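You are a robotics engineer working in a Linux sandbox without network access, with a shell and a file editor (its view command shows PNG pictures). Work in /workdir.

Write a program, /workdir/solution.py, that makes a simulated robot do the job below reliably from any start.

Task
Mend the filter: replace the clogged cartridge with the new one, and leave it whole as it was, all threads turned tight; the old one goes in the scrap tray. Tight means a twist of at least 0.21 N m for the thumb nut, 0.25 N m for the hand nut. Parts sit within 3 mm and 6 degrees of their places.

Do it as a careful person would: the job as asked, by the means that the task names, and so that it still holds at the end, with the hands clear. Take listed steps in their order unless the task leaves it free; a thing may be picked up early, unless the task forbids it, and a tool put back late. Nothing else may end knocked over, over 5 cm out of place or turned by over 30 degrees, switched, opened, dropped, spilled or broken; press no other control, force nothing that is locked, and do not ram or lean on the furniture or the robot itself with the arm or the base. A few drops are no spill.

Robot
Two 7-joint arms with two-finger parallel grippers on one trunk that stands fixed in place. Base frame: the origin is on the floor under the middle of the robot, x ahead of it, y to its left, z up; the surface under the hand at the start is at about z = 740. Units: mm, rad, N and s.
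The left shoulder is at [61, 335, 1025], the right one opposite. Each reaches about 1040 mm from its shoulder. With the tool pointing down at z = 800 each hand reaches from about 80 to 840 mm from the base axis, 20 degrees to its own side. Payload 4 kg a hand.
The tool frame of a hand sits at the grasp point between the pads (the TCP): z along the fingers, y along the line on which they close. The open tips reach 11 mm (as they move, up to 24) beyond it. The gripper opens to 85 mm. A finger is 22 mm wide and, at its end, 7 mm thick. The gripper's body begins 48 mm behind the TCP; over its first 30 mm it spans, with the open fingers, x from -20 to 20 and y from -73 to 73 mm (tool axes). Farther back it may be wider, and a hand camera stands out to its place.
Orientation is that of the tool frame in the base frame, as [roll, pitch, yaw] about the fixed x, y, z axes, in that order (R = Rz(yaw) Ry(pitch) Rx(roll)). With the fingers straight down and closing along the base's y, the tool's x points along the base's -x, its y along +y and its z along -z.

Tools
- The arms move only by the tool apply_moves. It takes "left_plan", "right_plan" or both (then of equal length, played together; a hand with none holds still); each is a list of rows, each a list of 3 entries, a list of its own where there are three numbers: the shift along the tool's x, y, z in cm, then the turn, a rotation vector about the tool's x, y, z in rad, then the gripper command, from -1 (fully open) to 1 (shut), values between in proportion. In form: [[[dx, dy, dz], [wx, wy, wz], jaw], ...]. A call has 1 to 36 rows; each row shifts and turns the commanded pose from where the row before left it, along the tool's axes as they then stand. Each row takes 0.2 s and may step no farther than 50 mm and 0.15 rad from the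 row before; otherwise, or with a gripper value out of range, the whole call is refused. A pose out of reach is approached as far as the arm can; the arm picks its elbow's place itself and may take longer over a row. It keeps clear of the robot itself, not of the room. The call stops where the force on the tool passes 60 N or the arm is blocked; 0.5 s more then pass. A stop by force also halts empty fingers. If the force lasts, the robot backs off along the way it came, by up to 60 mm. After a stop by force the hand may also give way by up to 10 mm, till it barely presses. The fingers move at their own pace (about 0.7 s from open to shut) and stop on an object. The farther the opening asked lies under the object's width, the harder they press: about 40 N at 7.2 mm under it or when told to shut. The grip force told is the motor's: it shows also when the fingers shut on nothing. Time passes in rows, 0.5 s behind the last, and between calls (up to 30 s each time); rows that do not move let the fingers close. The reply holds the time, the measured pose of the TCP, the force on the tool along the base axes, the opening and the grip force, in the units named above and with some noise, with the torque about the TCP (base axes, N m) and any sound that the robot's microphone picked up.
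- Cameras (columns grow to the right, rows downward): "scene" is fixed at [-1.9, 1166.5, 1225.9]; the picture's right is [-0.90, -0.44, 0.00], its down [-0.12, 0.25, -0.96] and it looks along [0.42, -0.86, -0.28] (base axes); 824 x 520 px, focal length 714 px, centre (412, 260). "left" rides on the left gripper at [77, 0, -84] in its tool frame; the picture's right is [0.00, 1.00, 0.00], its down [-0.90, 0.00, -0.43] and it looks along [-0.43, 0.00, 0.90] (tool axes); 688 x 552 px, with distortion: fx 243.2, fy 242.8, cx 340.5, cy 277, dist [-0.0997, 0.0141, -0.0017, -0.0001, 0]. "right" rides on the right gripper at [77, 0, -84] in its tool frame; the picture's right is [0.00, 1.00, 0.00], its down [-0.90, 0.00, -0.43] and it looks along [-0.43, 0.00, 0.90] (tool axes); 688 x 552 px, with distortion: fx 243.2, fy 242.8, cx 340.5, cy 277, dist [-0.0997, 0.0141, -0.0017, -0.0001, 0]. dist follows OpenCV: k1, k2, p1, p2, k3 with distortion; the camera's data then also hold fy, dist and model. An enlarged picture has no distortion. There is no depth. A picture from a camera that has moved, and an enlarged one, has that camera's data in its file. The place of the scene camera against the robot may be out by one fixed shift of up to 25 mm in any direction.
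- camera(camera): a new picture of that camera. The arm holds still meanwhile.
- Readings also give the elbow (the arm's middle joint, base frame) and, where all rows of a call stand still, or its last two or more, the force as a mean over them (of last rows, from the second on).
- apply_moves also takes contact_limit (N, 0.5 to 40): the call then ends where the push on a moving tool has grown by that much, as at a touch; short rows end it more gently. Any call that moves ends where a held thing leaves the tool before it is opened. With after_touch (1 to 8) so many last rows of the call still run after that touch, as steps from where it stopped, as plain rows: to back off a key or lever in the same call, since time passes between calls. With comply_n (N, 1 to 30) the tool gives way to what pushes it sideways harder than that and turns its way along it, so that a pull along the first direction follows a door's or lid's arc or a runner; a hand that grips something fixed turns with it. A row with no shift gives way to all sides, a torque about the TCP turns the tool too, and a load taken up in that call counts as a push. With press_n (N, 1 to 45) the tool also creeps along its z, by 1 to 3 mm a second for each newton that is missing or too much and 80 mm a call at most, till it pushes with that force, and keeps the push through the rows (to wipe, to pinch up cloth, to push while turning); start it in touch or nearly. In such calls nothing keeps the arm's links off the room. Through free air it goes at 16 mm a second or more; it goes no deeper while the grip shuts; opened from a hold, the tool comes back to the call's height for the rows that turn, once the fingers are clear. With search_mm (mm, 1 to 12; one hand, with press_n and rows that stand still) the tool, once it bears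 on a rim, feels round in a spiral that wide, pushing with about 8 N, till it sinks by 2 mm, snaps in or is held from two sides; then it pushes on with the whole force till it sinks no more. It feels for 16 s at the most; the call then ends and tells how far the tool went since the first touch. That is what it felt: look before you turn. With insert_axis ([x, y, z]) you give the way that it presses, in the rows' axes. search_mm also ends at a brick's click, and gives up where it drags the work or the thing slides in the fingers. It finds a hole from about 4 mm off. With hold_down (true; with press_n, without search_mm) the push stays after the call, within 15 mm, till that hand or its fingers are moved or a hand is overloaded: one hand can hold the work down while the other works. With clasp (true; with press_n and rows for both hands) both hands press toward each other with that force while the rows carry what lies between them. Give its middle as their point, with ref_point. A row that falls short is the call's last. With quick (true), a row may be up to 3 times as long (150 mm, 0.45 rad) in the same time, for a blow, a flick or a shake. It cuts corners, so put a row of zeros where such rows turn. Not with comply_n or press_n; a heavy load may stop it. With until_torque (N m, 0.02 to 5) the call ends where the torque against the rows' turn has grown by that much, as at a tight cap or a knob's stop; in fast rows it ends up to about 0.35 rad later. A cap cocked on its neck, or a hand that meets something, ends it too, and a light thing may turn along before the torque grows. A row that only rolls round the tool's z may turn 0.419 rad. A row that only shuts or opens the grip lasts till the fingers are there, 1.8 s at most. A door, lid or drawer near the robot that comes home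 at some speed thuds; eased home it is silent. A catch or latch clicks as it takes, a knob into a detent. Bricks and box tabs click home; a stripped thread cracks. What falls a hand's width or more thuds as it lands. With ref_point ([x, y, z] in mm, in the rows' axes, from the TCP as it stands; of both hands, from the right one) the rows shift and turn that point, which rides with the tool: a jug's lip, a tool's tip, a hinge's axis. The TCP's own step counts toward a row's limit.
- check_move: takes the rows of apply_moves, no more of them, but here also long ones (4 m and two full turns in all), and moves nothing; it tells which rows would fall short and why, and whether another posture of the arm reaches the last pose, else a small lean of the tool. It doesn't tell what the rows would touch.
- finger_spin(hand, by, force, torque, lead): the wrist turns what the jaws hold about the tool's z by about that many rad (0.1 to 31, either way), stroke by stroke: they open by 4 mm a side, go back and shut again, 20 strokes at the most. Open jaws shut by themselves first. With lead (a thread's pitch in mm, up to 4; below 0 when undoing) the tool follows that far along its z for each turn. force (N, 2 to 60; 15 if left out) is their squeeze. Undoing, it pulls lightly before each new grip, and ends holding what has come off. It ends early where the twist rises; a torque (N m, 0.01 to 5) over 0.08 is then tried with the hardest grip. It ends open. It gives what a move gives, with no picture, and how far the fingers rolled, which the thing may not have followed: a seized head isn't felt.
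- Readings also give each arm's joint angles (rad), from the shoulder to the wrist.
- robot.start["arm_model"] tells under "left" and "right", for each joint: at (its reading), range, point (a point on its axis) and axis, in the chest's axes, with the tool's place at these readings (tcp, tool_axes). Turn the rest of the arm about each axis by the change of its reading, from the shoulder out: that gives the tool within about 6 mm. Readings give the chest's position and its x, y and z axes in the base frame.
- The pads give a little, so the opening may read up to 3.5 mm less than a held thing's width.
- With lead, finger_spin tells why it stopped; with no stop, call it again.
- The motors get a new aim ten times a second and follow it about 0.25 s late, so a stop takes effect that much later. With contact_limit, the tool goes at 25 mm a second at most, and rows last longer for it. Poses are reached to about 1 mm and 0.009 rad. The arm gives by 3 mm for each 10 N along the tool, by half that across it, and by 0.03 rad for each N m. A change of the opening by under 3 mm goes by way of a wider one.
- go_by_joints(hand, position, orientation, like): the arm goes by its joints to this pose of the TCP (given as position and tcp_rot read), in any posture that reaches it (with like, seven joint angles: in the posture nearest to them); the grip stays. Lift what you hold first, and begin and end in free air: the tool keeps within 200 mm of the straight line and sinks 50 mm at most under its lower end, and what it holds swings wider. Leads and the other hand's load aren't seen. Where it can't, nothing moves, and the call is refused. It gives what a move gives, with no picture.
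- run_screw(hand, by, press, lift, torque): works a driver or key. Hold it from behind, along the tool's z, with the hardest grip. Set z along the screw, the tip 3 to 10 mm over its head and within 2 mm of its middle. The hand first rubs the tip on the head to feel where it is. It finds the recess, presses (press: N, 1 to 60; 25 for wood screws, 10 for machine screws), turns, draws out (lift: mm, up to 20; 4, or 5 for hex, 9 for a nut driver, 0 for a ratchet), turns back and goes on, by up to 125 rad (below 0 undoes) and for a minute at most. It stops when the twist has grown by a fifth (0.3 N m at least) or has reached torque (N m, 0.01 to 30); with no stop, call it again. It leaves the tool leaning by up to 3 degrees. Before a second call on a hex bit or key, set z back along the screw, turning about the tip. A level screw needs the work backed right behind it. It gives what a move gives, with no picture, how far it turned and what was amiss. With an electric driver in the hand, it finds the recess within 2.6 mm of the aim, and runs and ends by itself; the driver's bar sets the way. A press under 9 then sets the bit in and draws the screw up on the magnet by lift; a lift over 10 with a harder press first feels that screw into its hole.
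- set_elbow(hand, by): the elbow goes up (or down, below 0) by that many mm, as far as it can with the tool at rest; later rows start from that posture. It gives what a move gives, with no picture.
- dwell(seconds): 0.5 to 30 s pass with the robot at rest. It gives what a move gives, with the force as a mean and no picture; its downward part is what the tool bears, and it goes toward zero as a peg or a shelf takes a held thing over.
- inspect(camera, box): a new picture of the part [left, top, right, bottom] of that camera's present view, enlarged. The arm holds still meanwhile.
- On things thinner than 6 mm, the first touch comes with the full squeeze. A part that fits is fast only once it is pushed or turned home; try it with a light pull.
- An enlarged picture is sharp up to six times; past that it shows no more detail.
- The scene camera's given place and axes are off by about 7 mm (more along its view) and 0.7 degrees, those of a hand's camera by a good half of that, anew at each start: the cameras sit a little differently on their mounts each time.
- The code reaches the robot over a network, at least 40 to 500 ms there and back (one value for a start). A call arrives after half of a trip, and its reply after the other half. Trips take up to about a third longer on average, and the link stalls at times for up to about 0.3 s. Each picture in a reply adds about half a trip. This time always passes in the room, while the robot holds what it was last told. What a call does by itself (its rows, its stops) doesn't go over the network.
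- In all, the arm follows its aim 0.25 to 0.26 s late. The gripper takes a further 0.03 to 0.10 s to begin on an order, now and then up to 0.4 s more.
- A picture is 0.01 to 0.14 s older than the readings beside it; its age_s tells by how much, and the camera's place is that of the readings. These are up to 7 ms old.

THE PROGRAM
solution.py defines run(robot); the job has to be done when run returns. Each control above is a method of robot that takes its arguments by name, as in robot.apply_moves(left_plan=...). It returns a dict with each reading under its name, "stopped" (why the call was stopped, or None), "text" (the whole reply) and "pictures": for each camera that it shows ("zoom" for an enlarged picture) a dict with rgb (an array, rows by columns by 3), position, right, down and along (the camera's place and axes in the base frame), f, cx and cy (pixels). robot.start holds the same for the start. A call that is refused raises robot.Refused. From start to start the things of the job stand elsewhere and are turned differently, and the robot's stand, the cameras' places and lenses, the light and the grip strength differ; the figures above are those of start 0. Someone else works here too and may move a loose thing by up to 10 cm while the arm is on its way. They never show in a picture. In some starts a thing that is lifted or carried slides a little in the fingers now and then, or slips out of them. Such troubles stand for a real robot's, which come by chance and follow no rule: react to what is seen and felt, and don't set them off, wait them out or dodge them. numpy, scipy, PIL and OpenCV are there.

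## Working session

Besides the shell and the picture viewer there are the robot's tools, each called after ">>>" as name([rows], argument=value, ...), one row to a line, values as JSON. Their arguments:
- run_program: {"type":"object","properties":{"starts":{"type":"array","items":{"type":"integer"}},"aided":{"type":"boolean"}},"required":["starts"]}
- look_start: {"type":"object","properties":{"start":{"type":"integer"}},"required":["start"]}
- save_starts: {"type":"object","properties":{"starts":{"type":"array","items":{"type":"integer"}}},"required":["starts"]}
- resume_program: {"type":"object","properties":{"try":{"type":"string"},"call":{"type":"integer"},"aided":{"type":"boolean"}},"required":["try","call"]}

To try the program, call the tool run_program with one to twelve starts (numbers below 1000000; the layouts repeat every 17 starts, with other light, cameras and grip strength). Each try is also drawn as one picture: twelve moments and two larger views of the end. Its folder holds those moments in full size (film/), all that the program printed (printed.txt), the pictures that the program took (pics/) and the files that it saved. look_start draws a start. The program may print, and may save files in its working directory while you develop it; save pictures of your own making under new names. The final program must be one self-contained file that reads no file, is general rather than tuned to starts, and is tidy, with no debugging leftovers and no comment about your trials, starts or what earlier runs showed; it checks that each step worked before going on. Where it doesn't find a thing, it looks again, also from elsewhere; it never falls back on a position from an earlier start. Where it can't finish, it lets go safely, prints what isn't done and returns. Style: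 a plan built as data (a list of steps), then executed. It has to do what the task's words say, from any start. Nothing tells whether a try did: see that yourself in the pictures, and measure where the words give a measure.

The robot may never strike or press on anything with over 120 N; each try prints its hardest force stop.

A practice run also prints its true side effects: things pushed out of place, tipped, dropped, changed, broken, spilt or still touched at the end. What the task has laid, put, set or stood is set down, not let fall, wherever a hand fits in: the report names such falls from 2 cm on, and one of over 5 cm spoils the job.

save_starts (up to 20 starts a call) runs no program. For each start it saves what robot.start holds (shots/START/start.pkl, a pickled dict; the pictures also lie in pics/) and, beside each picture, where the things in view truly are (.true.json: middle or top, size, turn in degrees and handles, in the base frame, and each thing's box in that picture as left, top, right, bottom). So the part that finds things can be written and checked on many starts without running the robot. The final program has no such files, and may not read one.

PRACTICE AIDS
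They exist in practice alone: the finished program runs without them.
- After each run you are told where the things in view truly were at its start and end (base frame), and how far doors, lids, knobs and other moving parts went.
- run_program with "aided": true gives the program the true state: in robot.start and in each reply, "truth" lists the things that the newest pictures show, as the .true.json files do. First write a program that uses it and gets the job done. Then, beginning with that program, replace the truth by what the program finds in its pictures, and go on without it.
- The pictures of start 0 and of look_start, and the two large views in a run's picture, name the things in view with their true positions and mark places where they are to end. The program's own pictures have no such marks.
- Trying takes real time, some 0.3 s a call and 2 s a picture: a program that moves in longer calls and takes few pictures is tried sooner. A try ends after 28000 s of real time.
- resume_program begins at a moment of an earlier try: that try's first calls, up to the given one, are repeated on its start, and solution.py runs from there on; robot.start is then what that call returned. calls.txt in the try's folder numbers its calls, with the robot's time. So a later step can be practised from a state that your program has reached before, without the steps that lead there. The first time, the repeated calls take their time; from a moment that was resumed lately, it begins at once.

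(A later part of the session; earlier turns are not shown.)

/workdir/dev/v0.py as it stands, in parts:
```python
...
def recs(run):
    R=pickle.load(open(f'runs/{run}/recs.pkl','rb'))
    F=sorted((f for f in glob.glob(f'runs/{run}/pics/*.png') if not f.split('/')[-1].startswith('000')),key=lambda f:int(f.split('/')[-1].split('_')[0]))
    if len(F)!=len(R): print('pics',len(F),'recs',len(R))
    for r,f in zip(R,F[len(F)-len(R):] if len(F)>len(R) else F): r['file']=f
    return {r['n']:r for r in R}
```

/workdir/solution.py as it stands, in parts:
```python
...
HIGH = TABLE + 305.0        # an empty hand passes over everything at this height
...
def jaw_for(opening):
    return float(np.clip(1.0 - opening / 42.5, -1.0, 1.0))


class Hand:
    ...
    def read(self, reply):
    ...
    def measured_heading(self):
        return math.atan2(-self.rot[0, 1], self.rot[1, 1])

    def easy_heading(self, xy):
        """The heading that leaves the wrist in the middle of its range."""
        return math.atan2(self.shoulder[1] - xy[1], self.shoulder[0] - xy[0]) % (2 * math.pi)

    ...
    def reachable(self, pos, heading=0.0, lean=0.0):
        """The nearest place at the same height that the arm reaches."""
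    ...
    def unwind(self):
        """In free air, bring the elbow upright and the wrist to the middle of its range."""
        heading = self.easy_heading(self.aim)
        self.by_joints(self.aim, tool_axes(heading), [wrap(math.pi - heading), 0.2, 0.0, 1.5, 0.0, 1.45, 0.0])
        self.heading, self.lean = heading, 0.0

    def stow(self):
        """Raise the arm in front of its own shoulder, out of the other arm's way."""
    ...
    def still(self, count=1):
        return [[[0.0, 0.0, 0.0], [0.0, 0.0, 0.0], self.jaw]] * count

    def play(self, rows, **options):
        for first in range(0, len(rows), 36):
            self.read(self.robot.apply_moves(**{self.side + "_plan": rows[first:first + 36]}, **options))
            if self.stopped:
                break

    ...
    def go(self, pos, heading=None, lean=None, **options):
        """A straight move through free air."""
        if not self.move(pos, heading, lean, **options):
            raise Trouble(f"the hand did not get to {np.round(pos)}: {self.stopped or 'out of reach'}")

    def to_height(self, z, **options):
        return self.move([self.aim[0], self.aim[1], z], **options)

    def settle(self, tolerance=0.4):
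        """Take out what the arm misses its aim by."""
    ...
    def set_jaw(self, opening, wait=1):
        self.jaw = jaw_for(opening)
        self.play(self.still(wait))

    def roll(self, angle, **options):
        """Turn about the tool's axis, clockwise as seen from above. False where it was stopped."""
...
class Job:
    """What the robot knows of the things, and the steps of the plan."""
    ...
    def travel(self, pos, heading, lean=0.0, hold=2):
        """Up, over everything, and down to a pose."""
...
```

```bash
cd /workdir && cat dev/harness.py build.sh show.py dev/load.py mkexp.py; ls runs
```

```text
import pickle, time, traceback
np.set_printoptions(suppress=True, linewidth=200, precision=2)
_LOG = open("log.txt", "w")
_FINE = open("fine.txt", "w")
_S = dict(t=0.0, n=0, truth={}, job=None, recs=[])
def NOTE(*a): print(f"[{_S['t']:.0f}/{_S['n']}]", *[x[:75] if isinstance(x, str) and x.startswith("stopped in") else x for x in a], file=_LOG, flush=True)
class _Spy:
    def __init__(s, robot):
        s.r = robot; s.start = robot.start; s.Refused = robot.Refused; s.see(robot.start)
    def see(s, r):
        job = _S["job"]; h = job and job.hand
        for t in r.get("truth", []) or []:
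            n = t["name"]
            if "centre" not in t: continue
            c = np.array(t["centre"]); old = _S["truth"].get(n)
            if h and h.load and h.load.name == n:
                rel = (c - h.pos); rel[:2] = rel[:2] @ turn([0, 0, h.heading])[:2, :2]
                NOTE("   T held", n, rel.round(1), "tilt", t["tilt"], "foot", round(t["foot_top_z"][0] - h.pos[2] + h.load.grip, 1))
            elif old is None or np.abs(c - old[0]).max() > 1.5 or t["tilt"] != old[1]:
                NOTE("   T", n, t["centre"], "yaw", t["yaw"], "tilt", t["tilt"])
            _S["truth"][n] = (c, t["tilt"])
    def __getattr__(s, name):
        def call(**k):
            r = getattr(s.r, name)(**k); _S["n"] += 1; _S["t"] = r.get("clock", _S["t"])
            if r.get("stopped") and "contact_limit" not in k and "until_torque" not in k: NOTE("   stopped:", r["stopped"])
            txt = r.get("text", ""); h = _S["job"] and _S["job"].hand
            if h and h.load and "left_position" in r:
                print(f"[{_S['t']:.1f}/{_S['n']}]", h.load.name, r["left_position"], "foot", round(r["left_position"][2] - h.load.grip - 740), r["left_gripper_width"], r["left_grip_force"], r["left_wrist_force"], (r["stopped"] or "")[:60], file=_FINE, flush=True)
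            for w in ("sound", "thud", "crack", "click"):
                if w in txt: NOTE("   heard:", txt[txt.index(w):txt.index(w) + 40].replace("\n", " | ")); break
            if r.get("pictures"):
                s.see(r); h = _S["job"].hand
                _S["recs"].append(dict(n=_S["n"], rot=h.rot.copy(), pos=h.pos.copy(), mount=_S["job"].mount.copy(), load=h.load and h.load.name, truth=r.get("truth")))
            return r
        return call
_init = Job.__init__
def _init2(s, robot):
    _init(s, robot); _S["job"] = s
Job.__init__ = _init2
_locate = locate
def locate(view, part, xy, z, yaw=0.0, reach=12.0):
    f = _locate(view, part, xy, z, yaw, reach); t = _S["truth"].get(part.name)
    _S["recs"][-1].update(part=part.name, xy=np.array(xy), z=z, yaw=yaw, reach=reach)
    NOTE("   see", part.name, "NONE" if not f else f"{f.xy.round(1)} moved {(f.xy - xy).round(1)} err {t and (f.xy - t[0][:2]).round(1)} swell {f.swell:.2f} share {f.share:.2f}")
    return f
_run = run
def run(robot):
    try: _run(_Spy(robot))
    except Exception:
        NOTE(traceback.format_exc()); print(traceback.format_exc()[-400:])
    finally:
        NOTE("END"); pickle.dump(_S["recs"], open("recs.pkl", "wb"))
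#!/bin/sh
cd /workdir
if [ "$1" = dev ]; then cat src/*.py dev/harness.py > solution.py; else cat src/*.py | grep -v '^ *NOTE(' > solution.py; fi
python3 -c "import ast;ast.parse(open('solution.py').read())" && wc -l solution.py
import sys;sys.path.insert(0,'dev')
from v0 import *
from mont import mont
import os
if os.path.exists('/tmp/m.png'): os.remove('/tmp/m.png')
fs=[]
for a in sys.argv[3:]:
    run,ns=a.split(':');R=recs(run)
    fs+=[R[int(n)]['file'] for n in ns.split(',')]
mont(fs,'/tmp/m.png',int(sys.argv[1]),float(sys.argv[2]))
import sys,glob;sys.path.insert(0,'dev')
from v0 import *
for f in sorted(glob.glob('src/*.py')): exec(compile(open(f).read(),f,'exec'))
import sys,pickle
d=pickle.load(open('shots/2/start.pkl','rb'))
src=open('src/00_head.py').read()+open('src/10_hand.py').read()
src+=f"\nMODEL={d['arm_model']!r}\nCHEST={d['chest position']!r}\n"
src+='''
np.set_printoptions(suppress=True,linewidth=200,precision=1)
def mk(robot,heading=None):
    r=robot.dwell(seconds=0.5);r['arm_model']=MODEL;r['chest position']=CHEST;robot.start=r
    h=Hand(robot,'left');h.heading=h.within_range(h.pos,h.heading)
    rd=h.read
    def read(r):
        rd(r);print(round(r['clock'],1),h.pos,h.width,r['left_grip_force'],h.force,(r['stopped'] or '')[:70],'THUD' if 'thud' in r['text'] else '')
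    h.read=read
    return h
def truth(robot,name,cam='scene'):
    r=robot.camera(camera=cam);print([(t['centre'],t['tilt']) for t in r['truth'] if t['name']==name])
'''
open('solution.py','w').write(src+sys.stdin.read())
002_start10
003_start0
004_start0
004_start1
004_start2
004_start3
005_start0
006_start0
007_start0
008_start0
009_start0
009_start10
009_start11
009_start12
009_start14
009_start2
009_start4
009_start5
009_start7
009_start9
010_start2
010_start4
011_start2
012_start2
013_start0
013_start1
013_start11
013_start14
013_start15
013_start2
013_start3
013_start5
013_start7
013_start9
```

```bash
cd /workdir && ls runs/013_start15 runs/013_start15/film | head -40; grep -v "   see" runs/013_start15/log.txt | cut -c1-170 | sed -n 1,200p
```

```text
runs/013_start15:
calls.txt
film
film.png
fine.txt
log.txt
pics
printed.txt
recs.pkl
solution.py

runs/013_start15/film:
00_0s.png
01_44s.png
02_100s.png
03_141s.png
04_199s.png
05_282s.png
06_434s.png
07_603s.png
08_749s.png
09_876s.png
10_1082s.png
11_1228s.png
[0/0]    T filter head [411.0, 28.0, 827.0] yaw -62.0 tilt 0
[0/0]    T new cartridge [469.0, 201.0, 778.0] yaw -81.0 tilt 0
[0/0]    T carbon cartridge [428.0, -3.0, 804.0] yaw -62.0 tilt 0
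[0/0]    T clamp bar [411.0, 28.0, 841.0] yaw -62.0 tilt 0
[0/0]    T filter cover [411.0, 28.0, 829.0] yaw -62.0 tilt 0
[0/0]    T sealing washer [411.0, 28.0, 898.0] yaw -62.0 tilt 0
[0/0]    T thumb nut [411.0, 28.0, 854.0] yaw -62.0 tilt 0
[0/0]    T hand nut [411.0, 28.0, 913.0] yaw -62.0 tilt 0
[0/0]    T clogged cartridge [394.0, 60.0, 804.0] yaw -62.0 tilt 0
[0/0]    T filter leaflet [695.0, 293.0, 873.0] yaw -94.0 tilt 0
[0/0]    T scrap tray [606.0, -224.0, 757.0] yaw -88.0 tilt 0
[0/0] STEP survey None
[53/30] calibrated [-1.64 -0.92 -6.29 -0.01 -0.   -0.01] [410.39  28.68] 0.18 6
[59/35] survey [410.39  28.68] (array([ 601.37, -226.94]), 1.6030432107735264) dict_values([array([468.33, 201.13])]) [('filter cover', array([411., 372.])), ('clamp bar'
[59/35] STEP unscrew hand nut
[169/88] pull 931.8 [ 0.57  2.38 -1.14] 37.8
[176/94] TROUBLE the hand nut does not come off
[176/95]    T filter head [409.0, 29.0, 827.0] yaw -62.0 tilt 0
[176/95]    T carbon cartridge [426.0, -3.0, 804.0] yaw -62.0 tilt 0
[176/95]    T clamp bar [409.0, 29.0, 841.0] yaw -62.0 tilt 0
[176/95]    T filter cover [409.0, 29.0, 829.0] yaw -62.0 tilt 0
[176/95]    T sealing washer [409.0, 29.0, 898.0] yaw -62.0 tilt 0
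[176/95]    T thumb nut [409.0, 29.0, 854.0] yaw -62.0 tilt 0
[176/95]    T hand nut [409.0, 29.0, 919.0] yaw 149.0 tilt 0
[176/95]    T clogged cartridge [392.0, 60.0, 804.0] yaw -62.0 tilt 0
[185/101] STEP unscrew hand nut
[250/130]    heard: thud
[268/138] TROUBLE the hand nut slipped out of the fingers
[268/139]    T new cartridge [513.0, 231.0, 778.0] yaw -86.0 tilt 0
[268/139]    T hand nut [469.0, 214.0, 750.0] yaw 119.0 tilt 0
[278/146] STEP take_off sealing washer
[305/166] lower sealing washer -1.8 [-1.2 -0.2  0.7] stopped in row 5 (left hand): the force on the tool changed by as much as w
[305/167]    T held sealing washer [ -1.1   0.5 -18.7] tilt 0 foot 1.8
[305/167] hold sealing washer [1.15 0.79] (-0.05, np.float64(0.9)) 27.0
[308/169] STEP take_off filter cover
[342/189] lower filter cover -0.4 [ 0.4 -0.2 -2.1] stopped in row 5 (left hand): the force on the tool changed by as much as w
[342/190]    T held filter cover [ -0.5   0.5 -69.1] tilt 0 foot 0.4
[342/190] hold filter cover [1.02 0.31] (0.01, np.float64(0.87)) 43.5
[345/192] STEP gauge None
[350/197] gauge 118.20947746646488 [-1.61 -0.14] 0.7894736842105263
[350/197] STEP unscrew thumb nut
[461/245] pull 879.2 [-6.13  2.56 -3.64] 30.2
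[477/252] pull 880.4 [-5.91  0.65 -1.44] 30.8
[490/259] lower thumb nut 0.1 [-0.2  0.4 -0.4] stopped in row 5 (left hand): the force on the tool changed by as much as w
[490/260]    T held thumb nut [ -1.1  -0.4 -18.1] tilt 0 foot -0.1
[490/260] hold thumb nut [-1.49 -0.29] (-0.09, np.float64(0.96)) 30.8
[493/262] STEP take_off clamp bar
[523/280] lower clamp bar 0.5 [ 0.1  0.1 -0.4] stopped in row 5 (left hand): the force on the tool changed by as much as w
[523/281]    T held clamp bar [ 29.1   0.2 -21.5] tilt 0 foot -0.5
[523/281] hold clamp bar [-0.25  0.34] (-0.18, np.float64(0.88)) 23.8
[526/283] STEP tell_clogged None
[534/287] redder 0.82697594
[534/287] STEP scrap clogged cartridge
[538/290] tray [ 607.1  -225.07] [ 583.73 -189.95] -0.15999999999999998
[564/307] lower clogged cartridge 2.3 [-0.1 -0.6  0.4] stopped in row 13 (left hand): the force on the tool changed by as much as 
[567/309] STEP put_on new cartridge
[573/313]    T clogged cartridge [589.0, -199.0, 782.0] yaw -47.0 tilt 0
[606/340]    T held new cartridge [  0.    0.1 -37.9] tilt 0 foot 0.1
[606/340] hold new cartridge [0.39 0.51] (-0.59, np.float64(0.89)) 35.2
[609/341] lower new cartridge 0.4 [-0.7 -0.3  0.2] stopped in row 9 (left hand): the force on the tool changed by as much as w
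[612/344]    T new cartridge [393.0, 60.0, 804.0] yaw -163.0 tilt 0
[612/344] seated new cartridge (array([-1.16,  0.31]), -0.29655800555782896, np.float64(0.7666666666666667))
[612/344] STEP put_on clamp bar
[651/371]    T held clamp bar [-43.   -0.1 -21.5] tilt 0 foot -0.5
[651/371] hold clamp bar None None 24.2
[656/372] lower clamp bar 0.3 [-0.5  0.1  1.4] stopped in row 19 (left hand): the force on the tool changed by as much as 
[659/375]    T clamp bar [445.0, -36.0, 808.0] yaw -63.0 tilt 62
[659/375] seated clamp bar None
[659/375] STEP screw_on thumb nut
[693/398]    T held thumb nut [  0.4  -0.5 -17.7] tilt 1 foot -0.7
[693/398] hold thumb nut [0.61 0.47] (-0.09, np.float64(1.0)) 30.2
[698/399] lower thumb nut 1.7 [-0.2  0.2  0.1] stopped in row 15 (left hand): the force on the tool changed by as much as 
[707/403] stroke 0 [-0.99 -0.28  8.  ] [-2.5  1.8 -1.4] 0.02 None
[709/404] pull 882.2 [-2.66  1.21 -8.32] 30.2
[725/412] stroke 1 [-0.59 -0.08  7.6 ] [-1.7  0.2 -0.6] -0.04 None
[726/413] pull 881.0 [-0.4  -1.15 -5.99] 31.1
[743/421] stroke 2 [-0.79  0.02  6.8 ] [-5.3 -3.2 -0.8] 0.06 None
[756/426] stroke 3 [-1.19 -0.08  5.9 ] [-5.1 -1.4  0.7] 0.02 None
[769/431] stroke 4 [-0.69  0.02  4.4 ] [-3.8 -2.4 -1.1] 0.03 None
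[784/437] stroke 5 [-1.19  0.02  3.3 ] [-5.4 -1.5  0. ] 0.03 None
[798/443] stroke 6 [-0.59 -0.18  2.5 ] [-6.9 -0.8  0.8] 0.02 None
[810/448] stroke 7 [-0.49 -0.88  1.6 ] [-1.4 -1.5 -0.2] -0.08 stopped in row 8 (left hand): the torque grew by the amount asked; the comm
[821/458] twist [0.11, 0.08, 0.07]
[824/462] twist [0.08, 0.12, 0.09]
[828/466] twist [0.18, 0.17, 0.11]
[832/470] twist [0.2, 0.13, 0.12]
[835/474] twist [0.2, 0.17, 0.16]
[839/478] twist [0.22, 0.22, 0.25]
[842/482] twist [0.32, 0.27, 0.25]
[846/486] twist [0.24, 0.27, 0.24]
[849/490] twist [0.26, 0.24, 0.27]
[852/494] twist [0.27, 0.29, 0.28]
[856/498] twist [0.51, 0.4, 0.46]
[859/500] STEP put_on filter cover
[864/504]    T clamp bar [537.0, -11.0, 745.0] yaw -62.0 tilt 0
[864/504]    T thumb nut [409.0, 29.0, 854.0] yaw -96.0 tilt 0
[889/523]    T held filter cover [ -0.4   0.6 -70.8] tilt 1 foot -1.3
[889/523] hold filter cover [-0.44  0.63] (-0.22, np.float64(0.99)) 43.3
[893/524] lower filter cover 0.8 [-0.1  1.3 -2. ] stopped in row 12 (left hand): the force on the tool changed by as much as 
[896/527]    T filter cover [410.0, 28.0, 829.0] yaw -62.0 tilt 0
[896/527] seated filter cover (array([-1.28,  0.01]), -0.03726933746196851, np.float64(0.9888888888888889))
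[896/527] STEP put_on sealing washer
[926/553]    T held sealing washer [ -0.2   0.1 -20.4] tilt 1 foot 0.1
[926/553] hold sealing washer [1.1  0.79] (-0.2, np.float64(0.98)) 28.3
[929/554] lower sealing washer -0.6 [0.9 0.4 0.7] stopped in row 8 (left hand): the force on the tool changed by as much as w
[932/557]    T sealing washer [410.0, 29.0, 898.0] yaw -60.0 tilt 0
[932/557] seated sealing washer (array([-1.19,  0.66]), -0.1139722983506816, np.float64(0.9888888888888889))
[932/557] STEP screw_on hand nut
[964/584]    T held hand nut [  0.1  -0.5 -12.4] tilt 0 foot 0.6
[964/584] hold hand nut [ 1.4  -0.65] (0.15, np.float64(0.86)) 38.1
[967/585] lower hand nut -1.3 [-2.5 -0.5  2. ] stopped in row 4 (left hand): the force on the tool changed by as much as w
[975/589] stroke 0 [-2.19 -0.28  4.4 ] [-6.5 -0.2  2.1] 0.0 None
[976/590] pull 930.5 [-6.71  0.64 -3.02] 37.8
[990/597] stroke 1 [-0.19 -0.38  1.2 ] [-5.1 -2.6 -0.6] 0.01 None
[992/598] pull 929.7 [-3.91 -3.98 -5.71] 37.7
[1006/604] stroke 2 [-1.39 -0.18 -0.1 ] [-1.5 -4.4 -2.2] 0.04 None
[1020/611] stroke 3 [-0.99 -0.28  0.9 ] [-4.6  2.9 -0.3] 0.05 None
[1034/617] stroke 4 [-0.89 -0.28 -0.4 ] [-7.  -2.7 -0.1] 0.02 None
[1048/622] stroke 5 [-0.89 -0.18 -1.1 ] [-4.3 -0.4 -5.9] 0.05 None
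[1061/627] stroke 6 [-1.19  0.02 -2.2 ] [-7.4 -0.3 -0.1] 0.0 None
[1072/632] stroke 7 [-0.39 -0.68 -2.3 ] [-0.5  1.   0.4] -0.16 stopped in row 8 (left hand): the torque grew by the amount asked; the comm
[1082/642] twist [0.04, 0.09, 0.08]
[1086/646] twist [0.13, 0.02, 0.02]
[1089/650] twist [0.15, 0.08, 0.07]
[1093/654] twist [0.13, 0.09, 0.11]
[1096/658] twist [0.15, 0.07, 0.11]
[1100/662] twist [0.15, 0.2, 0.08]
[1103/666] twist [0.24, 0.23, 0.03]
[1106/670] twist [0.19, 0.23, 0.15]
[1110/674] twist [0.16, 0.01, 0.13]
[1113/678] twist [0.13, 0.03, 0.12]
[1117/682] twist [0.22, 0.29, 0.37]
[1120/686] twist [0.23, 0.11, 0.26]
[1124/690] twist [0.11, 0.02, -0.04]
[1127/694] twist [0.34, -0.07, -0.24]
[1131/698] twist [-0.09, -0.22, 0.03]
[1134/702] twist [0.03, 0.02, 0.13]
[1138/706] twist [0.42, 0.25, 0.0]
[1141/710] twist [0.34, 0.27, 0.21]
[1144/714] twist [0.55, 0.27, 0.22]
[1148/718] twist [0.23, 0.05, 0.46]
[1152/722] twist [0.59, 0.22, 0.46]
[1155/726] twist [0.52, 0.25, -0.1]
[1160/730] twist [-0.05, 0.54, 0.37]
[1163/734] twist [-0.05, 0.05, 0.57]
[1166/738] twist [0.39, 0.3, 0.08]
[1170/742] twist [0.43, 0.69, 0.56]
[1173/746] twist [0.13, 0.22, 0.45]
[1177/750] twist [0.22, 0.03, 0.08]
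[1180/754] twist [0.5, 0.5, 0.02]
[1185/758] twist [0.36, 0.12, -0.07]
[1188/762] twist [0.15, -0.13, 0.31]
[1192/766] twist [0.36, -0.18, -0.18]
[1195/770] twist [0.03, -0.12, -0.19]
[1198/774] twist [-0.14, -0.2, 0.25]
[1202/778] twist [-0.26, -0.31, -0.18]
[1205/782] twist [-0.07, -0.26, -0.18]
[1209/786] twist [0.36, 0.23, -0.1]
[1212/790] twist [0.09, 0.44, 0.39]
[1216/794] twist [0.34, 0.25, 0.4]
[1219/798] twist [0.32, 0.11, 0.47]
[1222/800] STEP stand_back None
[1227/804]    T hand nut [410.0, 29.0, 913.0] yaw 77.0 tilt 0
[1227/804] END
```

View /workdir/start0/pics/000_scene.png

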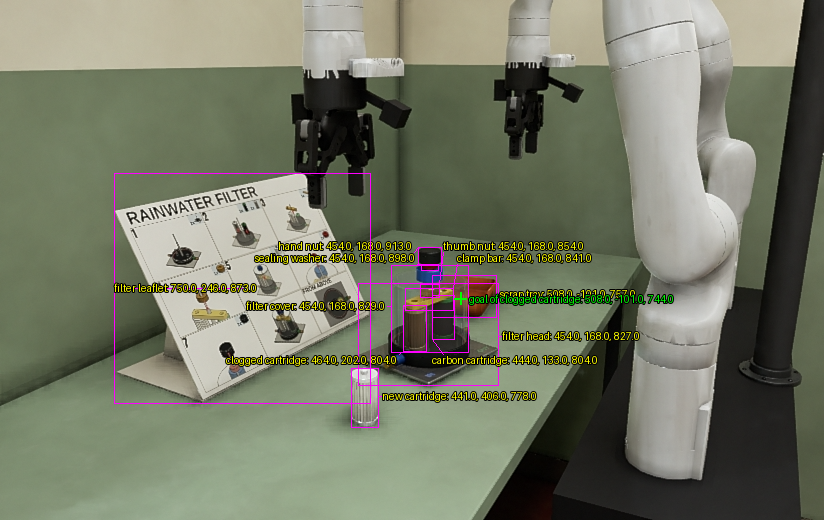

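```bash
cd /workdir && awk '/STEP put_on clamp bar/,/STEP screw_on thumb/' runs/013_start15/log.txt | cut -c1-200; grep "clamp bar" runs/013_start15/fine.txt | cut -c1-170 | tail -14; sed -n 355,376p runs/013_start15/calls.txt | cut -c1-200
```

```text
[612/344] STEP put_on clamp bar
[618/349]    see clamp bar [492.1 568.1] moved [ 0.1 -1.9] err [0.1 0.1] swell 0.02 share 1.00
[625/352]    see clamp bar [491.  568.2] moved [-1.1  0. ] err [-1.   0.2] swell -0.02 share 0.88
[651/371]    T held clamp bar [-43.   -0.1 -21.5] tilt 0 foot -0.5
[651/371]    see clamp bar NONE
[651/371] hold clamp bar None None 24.2
[656/372] lower clamp bar 0.3 [-0.5  0.1  1.4] stopped in row 19 (left hand): the force on the tool changed by as much as 
[659/375]    T clamp bar [445.0, -36.0, 808.0] yaw -63.0 tilt 62
[659/375]    see clamp bar NONE
[659/375] seated clamp bar None
[659/375] STEP screw_on thumb nut
[515.9/277] clamp bar [423.5, 3.4, 951.2] foot 185 23.8 37.8 [0.4, 1.0, -0.5] 
[519.4/278] clamp bar [509.5, 541.7, 949.8] foot 184 23.8 38.3 [0.3, 0.3, -0.9] 
[521.0/279] clamp bar [506.7, 543.3, 784.9] foot 19 23.8 37.5 [0.0, 0.3, 0.1] 
[522.9/280] clamp bar [507.9, 543.6, 766.5] foot 0 23.8 37.5 [0.1, 0.1, -0.4] stopped in row 5 (left hand): the force on the tool changed 
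[637.0/362] clamp bar [507.5, 542.8, 781.8] foot 16 24.2 37.6 [0.9, 0.0, -1.1] 
[639.4/363] clamp bar [508.6, 541.1, 945.8] foot 180 24.2 37.9 [0.4, -1.6, 0.6] 
[643.6/364] clamp bar [423.9, 3.5, 949.0] foot 183 24.2 38.1 [-0.4, -0.1, -0.5] 
[645.4/365] clamp bar [422.5, 2.9, 949.3] foot 183 24.2 38.1 [0.1, 0.0, -0.2] 
[646.5/366] clamp bar [424.1, 1.8, 949.0] foot 183 24.2 37.4 [-0.7, 0.4, 0.3] 
[647.6/367] clamp bar [426.2, 2.4, 949.0] foot 183 24.2 37.9 [0.9, 0.3, -0.2] 
[648.6/368] clamp bar [423.4, 2.4, 948.8] foot 183 24.2 37.9 [0.2, -0.6, -0.7] 
[649.7/369] clamp bar [425.7, 2.0, 948.2] foot 182 24.2 37.9 [0.3, -0.2, 0.3] 
[650.7/370] clamp bar [424.6, 1.9, 950.5] foot 184 24.2 37.7 [0.3, 0.4, 0.1] 
[655.9/372] clamp bar [424.6, 1.4, 862.3] foot 96 24.2 37.8 [-0.5, 0.1, 1.4] stopped in row 19 (left hand): the force on the tool changed
355 628.5 s apply_moves
356 629.6 s apply_moves
357 630.7 s apply_moves
358 631.8 s apply_moves
359 633.5 s apply_moves
360 634.5 s apply_moves
361 636.0 s apply_moves
362 637.0 s apply_moves
363 639.4 s apply_moves
364 643.6 s apply_moves
365 645.4 s apply_moves
366 646.5 s apply_moves
367 647.6 s apply_moves
368 648.6 s apply_moves
369 649.7 s apply_moves
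370 650.7 s apply_moves
371 650.9 s inspect
372 655.9 s apply_moves
373 657.1 s apply_moves
374 658.6 s apply_moves
375 658.8 s inspect
376 660.5 s apply_moves
```

```bash
cd /workdir && awk '/STEP tell/,/END/' runs/013_start0/log.txt | cut -c1-200; tail -25 runs/013_start0/calls.txt | cut -c1-250; echo; tail -30 runs/013_start1/log.txt | cut -c1-200; echo;  tail -12 runs/013_start5/log.txt | cut -c1-200
```

```text
[405/227] STEP tell_clogged None
[411/231] redder 0.7895914
[411/231] STEP scrap clogged cartridge
[413/232] TROUBLE the hand did not get to [ 459.  -49. 1045.]: out of reach
[418/238] STEP scrap clogged cartridge
[420/239] TROUBLE the hand did not get to [ 459.  -49. 1045.]: out of reach
[424/245] STEP scrap clogged cartridge
[425/246] TROUBLE the hand did not get to [ 459.  -49. 1045.]: out of reach
[429/252] END
228 407.2 s apply_moves
229 410.1 s apply_moves
230 411.2 s apply_moves
231 411.3 s camera
232 413.3 s apply_moves
233 413.4 s camera
234 414.8 s apply_moves
235 416.3 s apply_moves
236 417.3 s apply_moves
237 418.5 s apply_moves
238 418.6 s camera
239 419.8 s apply_moves
240 419.9 s camera
241 420.9 s apply_moves
242 421.7 s apply_moves
243 422.7 s apply_moves
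244 423.8 s apply_moves
245 423.9 s camera
246 425.1 s apply_moves
247 425.2 s camera
248 426.2 s apply_moves
249 427.0 s apply_moves
250 428.1 s apply_moves
251 429.3 s apply_moves
252 429.4 s camera

[196/101]    T filter cover [409.0, 191.0, 829.0] yaw -40.0 tilt 0
[196/101]    T sealing washer [409.0, 191.0, 898.0] yaw -40.0 tilt 0
[196/101]    T thumb nut [409.0, 191.0, 854.0] yaw -40.0 tilt 0
[196/101]    T hand nut [409.0, 191.0, 919.0] yaw 56.0 tilt 0
[196/101]    T clogged cartridge [381.0, 215.0, 804.0] yaw -40.0 tilt 0
[205/107] STEP unscrew hand nut
[216/113]    see hand nut [410.8 192.1] moved [ 0.2 -2.7] err [1.8 1.1] swell 0.63 share 0.98
[309/153] pull 931.8 [-2.01 -8.11 -1.25] 37.6
[317/159] TROUBLE the hand nut does not come off
[317/160]    T filter head [408.0, 198.0, 827.0] yaw -40.0 tilt 0
[317/160]    T carbon cartridge [436.0, 176.0, 804.0] yaw -40.0 tilt 0
[317/160]    T clamp bar [408.0, 198.0, 841.0] yaw -40.0 tilt 0
[317/160]    T filter cover [408.0, 198.0, 829.0] yaw -40.0 tilt 0
[317/160]    T sealing washer [408.0, 199.0, 898.0] yaw -40.0 tilt 0
[317/160]    T thumb nut [408.0, 198.0, 854.0] yaw -40.0 tilt 0
[317/160]    T hand nut [408.0, 198.0, 919.0] yaw -132.0 tilt 0
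[317/160]    T clogged cartridge [380.0, 221.0, 804.0] yaw -40.0 tilt 0
[326/166] STEP unscrew hand nut
[337/172]    see hand nut [409.9 199.4] moved [-0.7  4.7] err [1.9 1.4] swell 0.67 share 1.00
[440/217] pull 931.8 [-4.38  5.43 -1.05] 37.2
[449/223] TROUBLE the hand nut does not come off
[449/224]    T filter head [409.0, 193.0, 827.0] yaw -39.0 tilt 0
[449/224]    T carbon cartridge [437.0, 171.0, 804.0] yaw -39.0 tilt 0
[449/224]    T clamp bar [409.0, 193.0, 841.0] yaw -39.0 tilt 0
[449/224]    T filter cover [409.0, 194.0, 829.0] yaw -39.0 tilt 0
[449/224]    T sealing washer [409.0, 194.0, 898.0] yaw -39.0 tilt 0
[449/224]    T thumb nut [409.0, 193.0, 854.0] yaw -39.0 tilt 0
[449/224]    T hand nut [409.0, 193.0, 919.0] yaw 28.0 tilt 0
[449/224]    T clogged cartridge [381.0, 216.0, 804.0] yaw -39.0 tilt 0
[458/230] END

[346/175]    see hand nut [588.8  98.9] moved [ 1.9 -0.3] err [ 2.8 -0.1] swell 0.66 share 0.99
[443/214] pull 931.8 [-0.04  0.   -0.43] 38.1
[453/220] TROUBLE the hand nut does not come off
[453/221]    T filter head [587.0, 102.0, 827.0] yaw -113.0 tilt 0
[453/221]    T carbon cartridge [573.0, 68.0, 804.0] yaw -113.0 tilt 0
[453/221]    T clamp bar [587.0, 102.0, 841.0] yaw -113.0 tilt 0
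[453/221]    T filter cover [588.0, 101.0, 829.0] yaw -113.0 tilt 0
[453/221]    T sealing washer [587.0, 101.0, 898.0] yaw -113.0 tilt 0
[453/221]    T thumb nut [587.0, 102.0, 854.0] yaw -113.0 tilt 0
[453/221]    T hand nut [587.0, 102.0, 919.0] yaw 73.0 tilt 0
[453/221]    T clogged cartridge [601.0, 135.0, 804.0] yaw -113.0 tilt 0
[459/227] END
```

```bash
cd /workdir && grep -l finger_spin runs/*/solution.py runs/*/calls.txt; grep -n finger_spin runs/00[5-8]*/solution.py | cut -c1-220; for r in runs/00[5-8]*; do echo $r; grep -n -B1 -A1 finger_spin $r/calls.txt | head -20; done; cat runs/005_start0/printed.txt | cut -c1-400 | head -60
```

```text
runs/003_start0/solution.py
runs/003_start0/calls.txt
runs/005_start0
runs/006_start0
runs/007_start0
runs/008_start0
```

```bash
cd /workdir && grep -n -B6 -A8 finger_spin runs/003_start0/solution.py | cut -c1-200; cat runs/003_start0/calls.txt; grep -n -i -A6 "spin\|rolled" runs/003_start0/printed.txt | cut -c1-600 | head -40; python3 -c "
import json;d=json.load(open('shots/0/pics/'+sorted(__import__('os').listdir('shots/0/pics'))[2]));print(json.dumps(d)[:3000])"; ls shots/0/pics
```

```text
55-        L.grip(jaw_for(w));L.show('w%d'%w)
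56-    L.go([*c,927],down(th),contact_limit=10);L.show('down')
57-    L.go([*c,927],down(th));L.show('down')
58-    robot.camera(camera='left')
59-    robot.inspect(camera='scene',box=[360,180,500,320])
60-    t=time.time()
61:    L.take(robot.finger_spin(hand='left',by=-6.28,force=30,lead=-1.0));L.show('spin');print(L.r['text'],time.time()-t)
62-    r=robot.inspect(camera='scene',box=[360,180,500,320]);print(truth(r,'hand nut'))
1 2.2 s apply_moves
2 5.5 s apply_moves
3 6.3 s apply_moves
4 7.1 s apply_moves
5 7.2 s camera
6 7.3 s inspect
7 8.5 s apply_moves
8 9.5 s apply_moves
9 10.4 s apply_moves
10 11.4 s apply_moves
11 12.4 s apply_moves
12 13.3 s apply_moves
13 14.3 s apply_moves
14 15.5 s apply_moves
15 19.0 s apply_moves
16 19.8 s apply_moves
17 19.9 s camera
18 20.0 s inspect
19 62.4 s finger_spin
20 62.4 s inspect
38:spin t 62.4 p [454.2 167.3 929. ] hd -106.3 z [-0.003  0.001 -1.   ] F [0.7, -0.3, 0.1] T [-0.03, 0.0, 0.0] w 55.2 0.1 q7 -1.347 stop None pics []
39-clock: 62.4
40-left_position: [454.2, 167.3, 929.0]
41-left_tcp_rot: [-3.138, 0.0, 1.287]
42-left_wrist_force: [0.7, -0.3, 0.1]
43-left_mean force: [-0.08, -0.01, 0.02]
44-left_torque: [-0.03, 0.0, 0.0]
--
60:fingers rolled: -6.283
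61-strokes: 4 90.05068516731262
62-{'name': 'hand nut', 'centre': [454.0, 168.0, 914.0], 'size': [38.0, 38.0, 20.0], 'yaw': -107.0, 'tilt': 0, 'foot_top_z': [904.0, 924.0]}
{"time_s": 0.0, "things": [{"name": "filter head", "centre": [454.0, 168.0, 827.0], "size": [206.0, 156.0, 173.0], "yaw": -106.0, "tilt": 0, "foot_top_z": [740.0, 913.0], "box": [118, 138, 246, 265]}, {"name": "new cartridge", "centre": [441.0, 406.0, 778.0], "size": [36.0, 36.0, 77.0], "yaw": 110.0, "tilt": 0, "foot_top_z": [740.0, 817.0], "box": [312, 185, 340, 217]}, {"name": "carbon cartridge", "centre": [444.0, 133.0, 804.0], "size": [36.0, 36.0, 77.0], "yaw": -106.0, "tilt": 0, "foot_top_z": [766.0, 843.0], "box": [111, 193, 167, 216]}, {"name": "clamp bar", "centre": [454.0, 168.0, 841.0], "size": [98.0, 24.0, 10.0], "yaw": -106.0, "tilt": 0, "foot_top_z": [836.0, 846.0], "box": [105, 201, 182, 242]}, {"name": "filter cover", "centre": [454.0, 168.0, 829.0], "size": [123.0, 123.0, 127.0], "yaw": -106.0, "tilt": 0, "foot_top_z": [766.0, 893.0], "box": [78, 167, 215, 275]}, {"name": "sealing washer", "centre": [454.0, 168.0, 898.0], "size": [27.0, 27.0, 10.0], "yaw": -106.0, "tilt": 0, "foot_top_z": [893.0, 903.0], "box": [107, 220, 124, 242]}, {"name": "thumb nut", "centre": [454.0, 168.0, 854.0], "size": [30.0, 30.0, 16.0], "yaw": -106.0, "tilt": 0, "foot_top_z": [846.0, 862.0], "box": [129, 210, 151, 236]}, {"name": "hand nut", "centre": [454.0, 168.0, 913.0], "size": [38.0, 38.0, 20.0], "yaw": -106.0, "tilt": 0, "foot_top_z": [903.0, 923.0], "box": [74, 217, 121, 257]}, {"name": "clogged cartridge", "centre": [464.0, 202.0, 804.0], "size": [36.0, 36.0, 77.0], "yaw": -106.0, "tilt": 0, "foot_top_z": [766.0, 843.0], "box": [163, 204, 210, 241]}, {"name": "scrap", "top": [508.0, -101.0, 744.0],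 "size": [144.0, 114.0], "yaw": -82.0}, {"name": "scrap tray", "centre": [508.0, -101.0, 757.0], "size": [150.0, 120.0, 35.0], "yaw": -82.0, "tilt": 0, "foot_top_z": [740.0, 775.0], "box": [1, 203, 110, 281]}, {"name": "filter leaflet", "centre": [750.0, 246.0, 873.0], "size": [420.0, 193.0, 265.0], "yaw": -95.0, "tilt": 0, "foot_top_z": [740.0, 1005.0], "box": [80, 299, 360, 506]}]}
000_left.json
000_left.png
000_left.true.json
000_right.json
000_right.png
000_right.true.json
000_scene.json
000_scene.png
000_scene.true.json
```

```bash
cd /workdir && python3 -c "
import pickle
R=pickle.load(open('runs/013_start15/recs.pkl','rb'))
for r in R[-3:]:
    print(r['n'],[(t['name'],t.get('centre'),t['yaw']) for t in r['truth'] if t['name'] in ('filter head','hand nut','filter cover','sealing washer','thumb nut')])
"; cat runs/013_start15/printed.txt | cut -c1-600| tail -20; grep "thumb nut" runs/013_start3/fine.txt | tail -12 | cut -c1-150;  grep "hand nut" runs/013_start15/fine.txt | sed -n '/\[1072/,$p' | awk 'NR%6==0' | cut -c1-120
```

```text
568 [('filter head', [409.0, 29.0, 827.0], -62.0), ('filter cover', [410.0, 28.0, 829.0], -62.0), ('sealing washer', [410.0, 29.0, 898.0], -60.0), ('thumb nut', [409.0, 29.0, 854.0], -96.0), ('hand nut', [469.0, 214.0, 750.0], 119.0)]
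584 [('filter head', [409.0, 29.0, 827.0], -62.0), ('filter cover', [410.0, 28.0, 829.0], -62.0), ('sealing washer', [410.0, 29.0, 898.0], -60.0), ('thumb nut', [409.0, 29.0, 854.0], -96.0), ('hand nut', [410.0, 29.0, 935.0], 119.0)]
804 [('filter head', [410.0, 29.0, 827.0], -62.0), ('filter cover', [410.0, 28.0, 829.0], -62.0), ('sealing washer', [410.0, 29.0, 898.0], -61.0), ('thumb nut', [410.0, 29.0, 854.0], -95.0), ('hand nut', [410.0, 29.0, 913.0], 77.0)]
trouble: the hand nut does not come off
trouble: the hand nut slipped out of the fingers
[473.2/236] thumb nut [391.1, 186.5, 874.7] foot 109 29.9 22.0 [-2.0, -2.7, -0.2] 
[489.5/244] thumb nut [393.1, 186.7, 878.2] foot 112 30.7 31.2 [-3.2, 1.2, 2.1] 
[502.3/249] thumb nut [392.6, 187.3, 879.3] foot 113 30.2 21.3 [-2.4, 0.1, 2.1] 
[515.3/254] thumb nut [392.8, 187.5, 880.5] foot 114 31.0 31.0 [-2.0, -0.3, 2.1] 
[528.8/260] thumb nut [390.4, 187.8, 879.7] foot 114 30.4 28.4 [0.6, -0.3, -0.1] 
[530.5/261] thumb nut [390.3, 188.1, 881.8] foot 116 30.4 28.3 [0.5, -0.5, -0.7] 
[531.5/262] thumb nut [390.3, 188.1, 881.6] foot 116 30.4 36.3 [-0.6, -0.7, -1.5] 
[533.1/263] thumb nut [390.2, 188.2, 879.1] foot 113 30.4 36.5 [-1.0, -2.2, -9.7] 
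[534.7/264] thumb nut [390.5, 188.4, 896.1] foot 130 30.4 36.1 [-0.4, -0.4, -22.6] 
[536.2/265] thumb nut [389.9, 187.6, 949.1] foot 183 30.4 36.1 [0.4, -1.1, -21.3] 
[539.0/266] thumb nut [453.0, -19.4, 949.6] foot 184 30.1 36.2 [0.4, 0.9, -21.7] 
[540.8/267] thumb nut [460.5, -20.9, 889.4] foot 123 29.2 34.5 [-2.2, 1.7, -15.8] stopped in row 5 (left hand): the force on the tool passed i
```

```bash
cd /workdir && grep "hand nut" runs/013_start15/fine.txt | tail -165 | awk 'NR<8 || NR%7==0' | cut -c1-120; grep -n "twist\|torque" runs/008_start0/printed.txt | cut -c1-200 | tail -30; tail -40 runs/008_start0/printed.txt | cut -c1-170
```

```text
[1034.5/617] hand nut [409.5, 28.4, 926.6] foot 163 38.0 21.6 [-7.0, -2.7, -0.1] 
[1047.9/622] hand nut [409.5, 28.5, 925.9] foot 162 37.7 17.6 [-4.3, -0.4, -5.9] 
[1060.6/627] hand nut [409.2, 28.7, 924.8] foot 161 37.6 21.1 [-7.4, -0.3, -0.1] 
[1071.9/632] hand nut [410.0, 28.0, 924.7] foot 161 37.7 18.1 [-0.5, 1.0, 0.4] stopped in row 8 (left hand): the torque 
[1078.8/638] hand nut [410.2, 28.5, 925.5] foot 162 38.0 37.5 [0.0, -0.6, -0.2] 
[1079.7/639] hand nut [410.2, 28.5, 925.5] foot 162 38.0 36.9 [-0.4, -2.0, 0.0] 
[1080.6/640] hand nut [410.2, 28.5, 925.5] foot 162 38.0 36.5 [0.8, -0.3, -0.4] 
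[1086.6/647] hand nut [410.3, 28.6, 925.5] foot 162 38.0 37.0 [-2.3, 2.0, 0.4] 
[1092.6/654] hand nut [410.3, 28.6, 925.4] foot 161 38.0 36.8 [-0.7, 0.0, 1.1] 
[1098.6/661] hand nut [410.3, 28.5, 925.4] foot 161 38.0 36.6 [-0.7, 0.4, 2.7] 
[1104.7/668] hand nut [410.4, 28.4, 925.3] foot 161 38.0 37.1 [-3.1, -0.5, 3.2] 
[1110.8/675] hand nut [410.4, 28.4, 925.3] foot 161 38.0 36.8 [-2.1, -1.2, 2.4] 
[1116.8/682] hand nut [410.0, 28.4, 925.3] foot 161 38.0 37.1 [-0.1, 0.6, 2.7] 
[1122.9/689] hand nut [409.6, 28.2, 925.2] foot 161 37.8 36.1 [-0.2, 0.1, 0.4] 
[1128.9/696] hand nut [410.0, 28.2, 925.0] foot 161 37.8 34.7 [-0.5, -1.3, 0.6] 
[1134.8/703] hand nut [410.3, 28.3, 925.1] foot 161 37.3 34.5 [-2.0, 1.5, 0.8] 
[1141.0/710] hand nut [410.4, 28.2, 925.1] foot 161 37.3 34.3 [-2.0, 0.0, 4.4] 
[1147.2/717] hand nut [410.1, 28.2, 924.8] foot 161 37.3 34.5 [0.2, 0.0, 0.3] 
[1153.3/724] hand nut [409.9, 28.6, 924.2] foot 160 37.3 34.4 [2.1, -3.0, -0.1] 
[1160.4/731] hand nut [409.8, 28.6, 924.3] foot 160 37.3 34.9 [-0.8, 1.0, 0.0] 
[1166.4/738] hand nut [409.9, 28.5, 924.8] foot 161 37.3 34.6 [-0.5, -1.9, -0.2] 
[1172.5/745] hand nut [409.5, 28.6, 925.3] foot 161 37.3 35.3 [-0.4, -3.0, 0.8] 
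[1178.6/752] hand nut [409.3, 28.8, 925.4] foot 161 37.5 36.1 [0.4, 0.3, -0.7] 
[1185.5/759] hand nut [409.2, 29.0, 925.5] foot 162 38.0 36.5 [0.5, -2.4, 2.5] 
[1191.6/766] hand nut [409.4, 28.8, 925.1] foot 161 38.0 37.1 [-1.4, -0.6, 2.5] 
[1197.6/773] hand nut [409.6, 28.3, 924.7] foot 161 37.6 36.1 [-2.7, -3.7, 0.8] 
[1203.7/780] hand nut [409.6, 28.3, 924.8] foot 161 37.6 35.7 [-3.1, -3.3, 0.2] 
[1209.7/787] hand nut [409.9, 27.6, 924.8] foot 161 37.1 34.6 [-3.7, -3.8, -0.1] 
[1215.8/794] hand nut [410.0, 27.2, 924.8] foot 161 37.1 34.2 [-1.9, -5.7, 0.1] 
```

```bash
cd /workdir && cat > dev/exp_head.py <<'EOF'

np.set_printoptions(suppress=True, linewidth=200, precision=2)
_LOG = open("log.txt", "w")
def NOTE(*a): print(*a, file=_LOG, flush=True)
def tr(r, name):
    return next((t for t in r["truth"] if t["name"] == name), None)
def quick(robot):
    job = Job(robot); hand = job.hand
    job.axis = np.array(tr(robot.start, "filter head")["centre"][:2])
    job.hands["right"].stow(); hand.go(hand.reachable([*hand.aim[:2], HIGH + 75])); hand.unwind()
    return job, hand
EOF
cat src/*.py dev/exp_head.py > solution.py; cat >> solution.py <<'EOF'
def run(robot):
    job, hand = quick(robot)
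    easy = hand.easy_heading(job.axis)
    def yaw():
        r = robot.inspect(camera="scene", box=[200, 100, 600, 400]); t = tr(r, "hand nut"); f = tr(r, "filter head")
        return t and (t["yaw"], t["centre"], f and f["yaw"])
    hand.jaw = jaw_for(52)
    job.travel([*job.axis, 960], easy - 1.0); hand.settle(); hand.to_height(926, step=5); hand.settle()
    hand.set_jaw(0, 2); NOTE("start", yaw(), hand.width)
    for k in range(6):
        hand.roll(-0.1); NOTE("undo", hand.twist)
    hand.roll(-1.0); NOTE(yaw())
    hand.roll(1.0)
    for k in range(14):
        hand.roll(0.08)
        r = robot.dwell(seconds=0.5)
        tw = [hand.twist, r["left_torque"][2]]
        for _ in range(2): hand.play(hand.still()); tw.append(hand.twist)
        NOTE(k, tw, hand.width, round(math.degrees(hand.measured_heading())), yaw())
        if np.mean(tw) > 0.42: break
    NOTE(r["text"])
    hand.roll(-1.5); NOTE("undone", yaw())
    hand.set_jaw(50, 2)
    r = robot.finger_spin(hand="left", by=4.0, force=20, torque=0.36, lead=1.0)
    NOTE(r["text"], yaw(), [k for k in r])
EOF
python3 -c "import ast;ast.parse(open('/workdir/solution.py').read())"
```

```text
(no output)
```

>>> run_program(starts=[15,0,5], aided=true)

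```text
start 15: the program ran to its end; ended at 107 s after 95 calls; force stops 0; side effects: none; picture: runs/014_start15/film.png
truly, at the start (base frame, mm): filter head middle [411.0, 28.0, 827.0], turned -62.0 degrees; new cartridge middle [469.0, 201.0, 778.0], turned -81.0 degrees; carbon cartridge middle [428.0, -3.0, 804.0], turned -62.0 degrees; clamp bar middle [411.0, 28.0, 841.0], turned -62.0 degrees; filter cover middle [411.0, 28.0, 829.0], turned -62.0 degrees; sealing washer middle [411.0, 28.0, 898.0], turned -62.0 degrees; thumb nut middle [411.0, 28.0, 854.0], turned -62.0 degrees; hand nut middle [411.0, 28.0, 913.0], turned -62.0 degrees; clogged cartridge middle [394.0, 60.0, 804.0], turned -62.0 degrees; scrap top [606.0, -224.0, 744.0], turned -88.0 degrees; filter leaflet middle [695.0, 293.0, 873.0], turned -94.0 degrees; scrap tray middle [606.0, -224.0, 757.0], turned -88.0 degrees
truly, at the end (base frame, mm): filter head middle [411.0, 29.0, 827.0], turned -62.0 degrees; new cartridge middle [469.0, 201.0, 778.0], turned -81.0 degrees; carbon cartridge middle [428.0, -3.0, 804.0], turned -62.0 degrees; clamp bar middle [411.0, 29.0, 841.0], turned -62.0 degrees; filter cover middle [411.0, 29.0, 829.0], turned -62.0 degrees; sealing washer middle [411.0, 29.0, 898.0], turned -63.0 degrees; thumb nut middle [411.0, 29.0, 854.0], turned -62.0 degrees; hand nut middle [411.0, 29.0, 913.0], turned -95.0 degrees; clogged cartridge middle [394.0, 60.0, 804.0], turned -62.0 degrees; scrap top [606.0, -224.0, 744.0], turned -88.0 degrees; scrap tray middle [606.0, -224.0, 757.0], turned -88.0 degrees; filter leaflet middle [695.0, 293.0, 873.0], turned -94.0 degrees

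start 0: the program ran to its end; ended at 98 s after 96 calls; force stops 0; side effects: none; picture: runs/014_start0/film.png
truly, at the start (base frame, mm): filter head middle [454.0, 168.0, 827.0], turned -106.0 degrees; new cartridge middle [441.0, 406.0, 778.0], turned 110.0 degrees; carbon cartridge middle [444.0, 133.0, 804.0], turned -106.0 degrees; clamp bar middle [454.0, 168.0, 841.0], turned -106.0 degrees; filter cover middle [454.0, 168.0, 829.0], turned -106.0 degrees; sealing washer middle [454.0, 168.0, 898.0], turned -106.0 degrees; thumb nut middle [454.0, 168.0, 854.0], turned -106.0 degrees; hand nut middle [454.0, 168.0, 913.0], turned -106.0 degrees; clogged cartridge middle [464.0, 202.0, 804.0], turned -106.0 degrees; scrap top [508.0, -101.0, 744.0], turned -82.0 degrees; scrap tray middle [508.0, -101.0, 757.0], turned -82.0 degrees; filter leaflet middle [750.0, 246.0, 873.0], turned -95.0 degrees
truly, at the end (base frame, mm): filter head middle [454.0, 168.0, 827.0], turned -106.0 degrees; new cartridge middle [441.0, 406.0, 778.0], turned 110.0 degrees; carbon cartridge middle [444.0, 133.0, 804.0], turned -106.0 degrees; clamp bar middle [454.0, 168.0, 841.0], turned -106.0 degrees; filter cover middle [454.0, 168.0, 829.0], turned -106.0 degrees; sealing washer middle [454.0, 168.0, 898.0], turned -107.0 degrees; thumb nut middle [454.0, 168.0, 854.0], turned -106.0 degrees; hand nut middle [454.0, 168.0, 913.0], turned -141.0 degrees; clogged cartridge middle [464.0, 202.0, 804.0], turned -106.0 degrees; scrap top [508.0, -101.0, 744.0], turned -82.0 degrees; filter leaflet middle [750.0, 246.0, 873.0], turned -95.0 degrees; scrap tray middle [508.0, -101.0, 757.0], turned -82.0 degrees

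start 5: the program ran to its end; ended at 115 s after 98 calls; force stops 0; side effects: none; picture: runs/014_start5/film.png
truly, at the start (base frame, mm): filter head middle [587.0, 100.0, 827.0], turned -113.0 degrees; new cartridge middle [538.0, 294.0, 778.0], turned 116.0 degrees; carbon cartridge middle [572.0, 67.0, 804.0], turned -113.0 degrees; clamp bar middle [587.0, 100.0, 841.0], turned -113.0 degrees; filter cover middle [587.0, 100.0, 829.0], turned -113.0 degrees; sealing washer middle [587.0, 100.0, 898.0], turned -113.0 degrees; thumb nut middle [587.0, 100.0, 854.0], turned -113.0 degrees; hand nut middle [587.0, 100.0, 913.0], turned -113.0 degrees; clogged cartridge middle [601.0, 133.0, 804.0], turned -113.0 degrees; scrap top [538.0, -248.0, 744.0], turned -55.0 degrees; scrap tray middle [538.0, -248.0, 757.0], turned -55.0 degrees
truly, at the end (base frame, mm): filter head middle [586.0, 100.0, 827.0], turned -114.0 degrees; new cartridge middle [538.0, 294.0, 778.0], turned 116.0 degrees; carbon cartridge middle [572.0, 67.0, 804.0], turned -114.0 degrees; clamp bar middle [586.0, 100.0, 841.0], turned -114.0 degrees; filter cover middle [586.0, 100.0, 829.0], turned -114.0 degrees; sealing washer middle [586.0, 100.0, 898.0], turned -114.0 degrees; thumb nut middle [586.0, 100.0, 854.0], turned -114.0 degrees; hand nut middle [586.0, 100.0, 913.0], turned -141.0 degrees; clogged cartridge middle [601.0, 133.0, 804.0], turned -114.0 degrees; scrap top [538.0, -248.0, 744.0], turned -55.0 degrees; scrap tray middle [538.0, -248.0, 757.0], turned -55.0 degrees; filter leaflet middle [875.0, 428.0, 873.0], turned -83.0 degrees
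```

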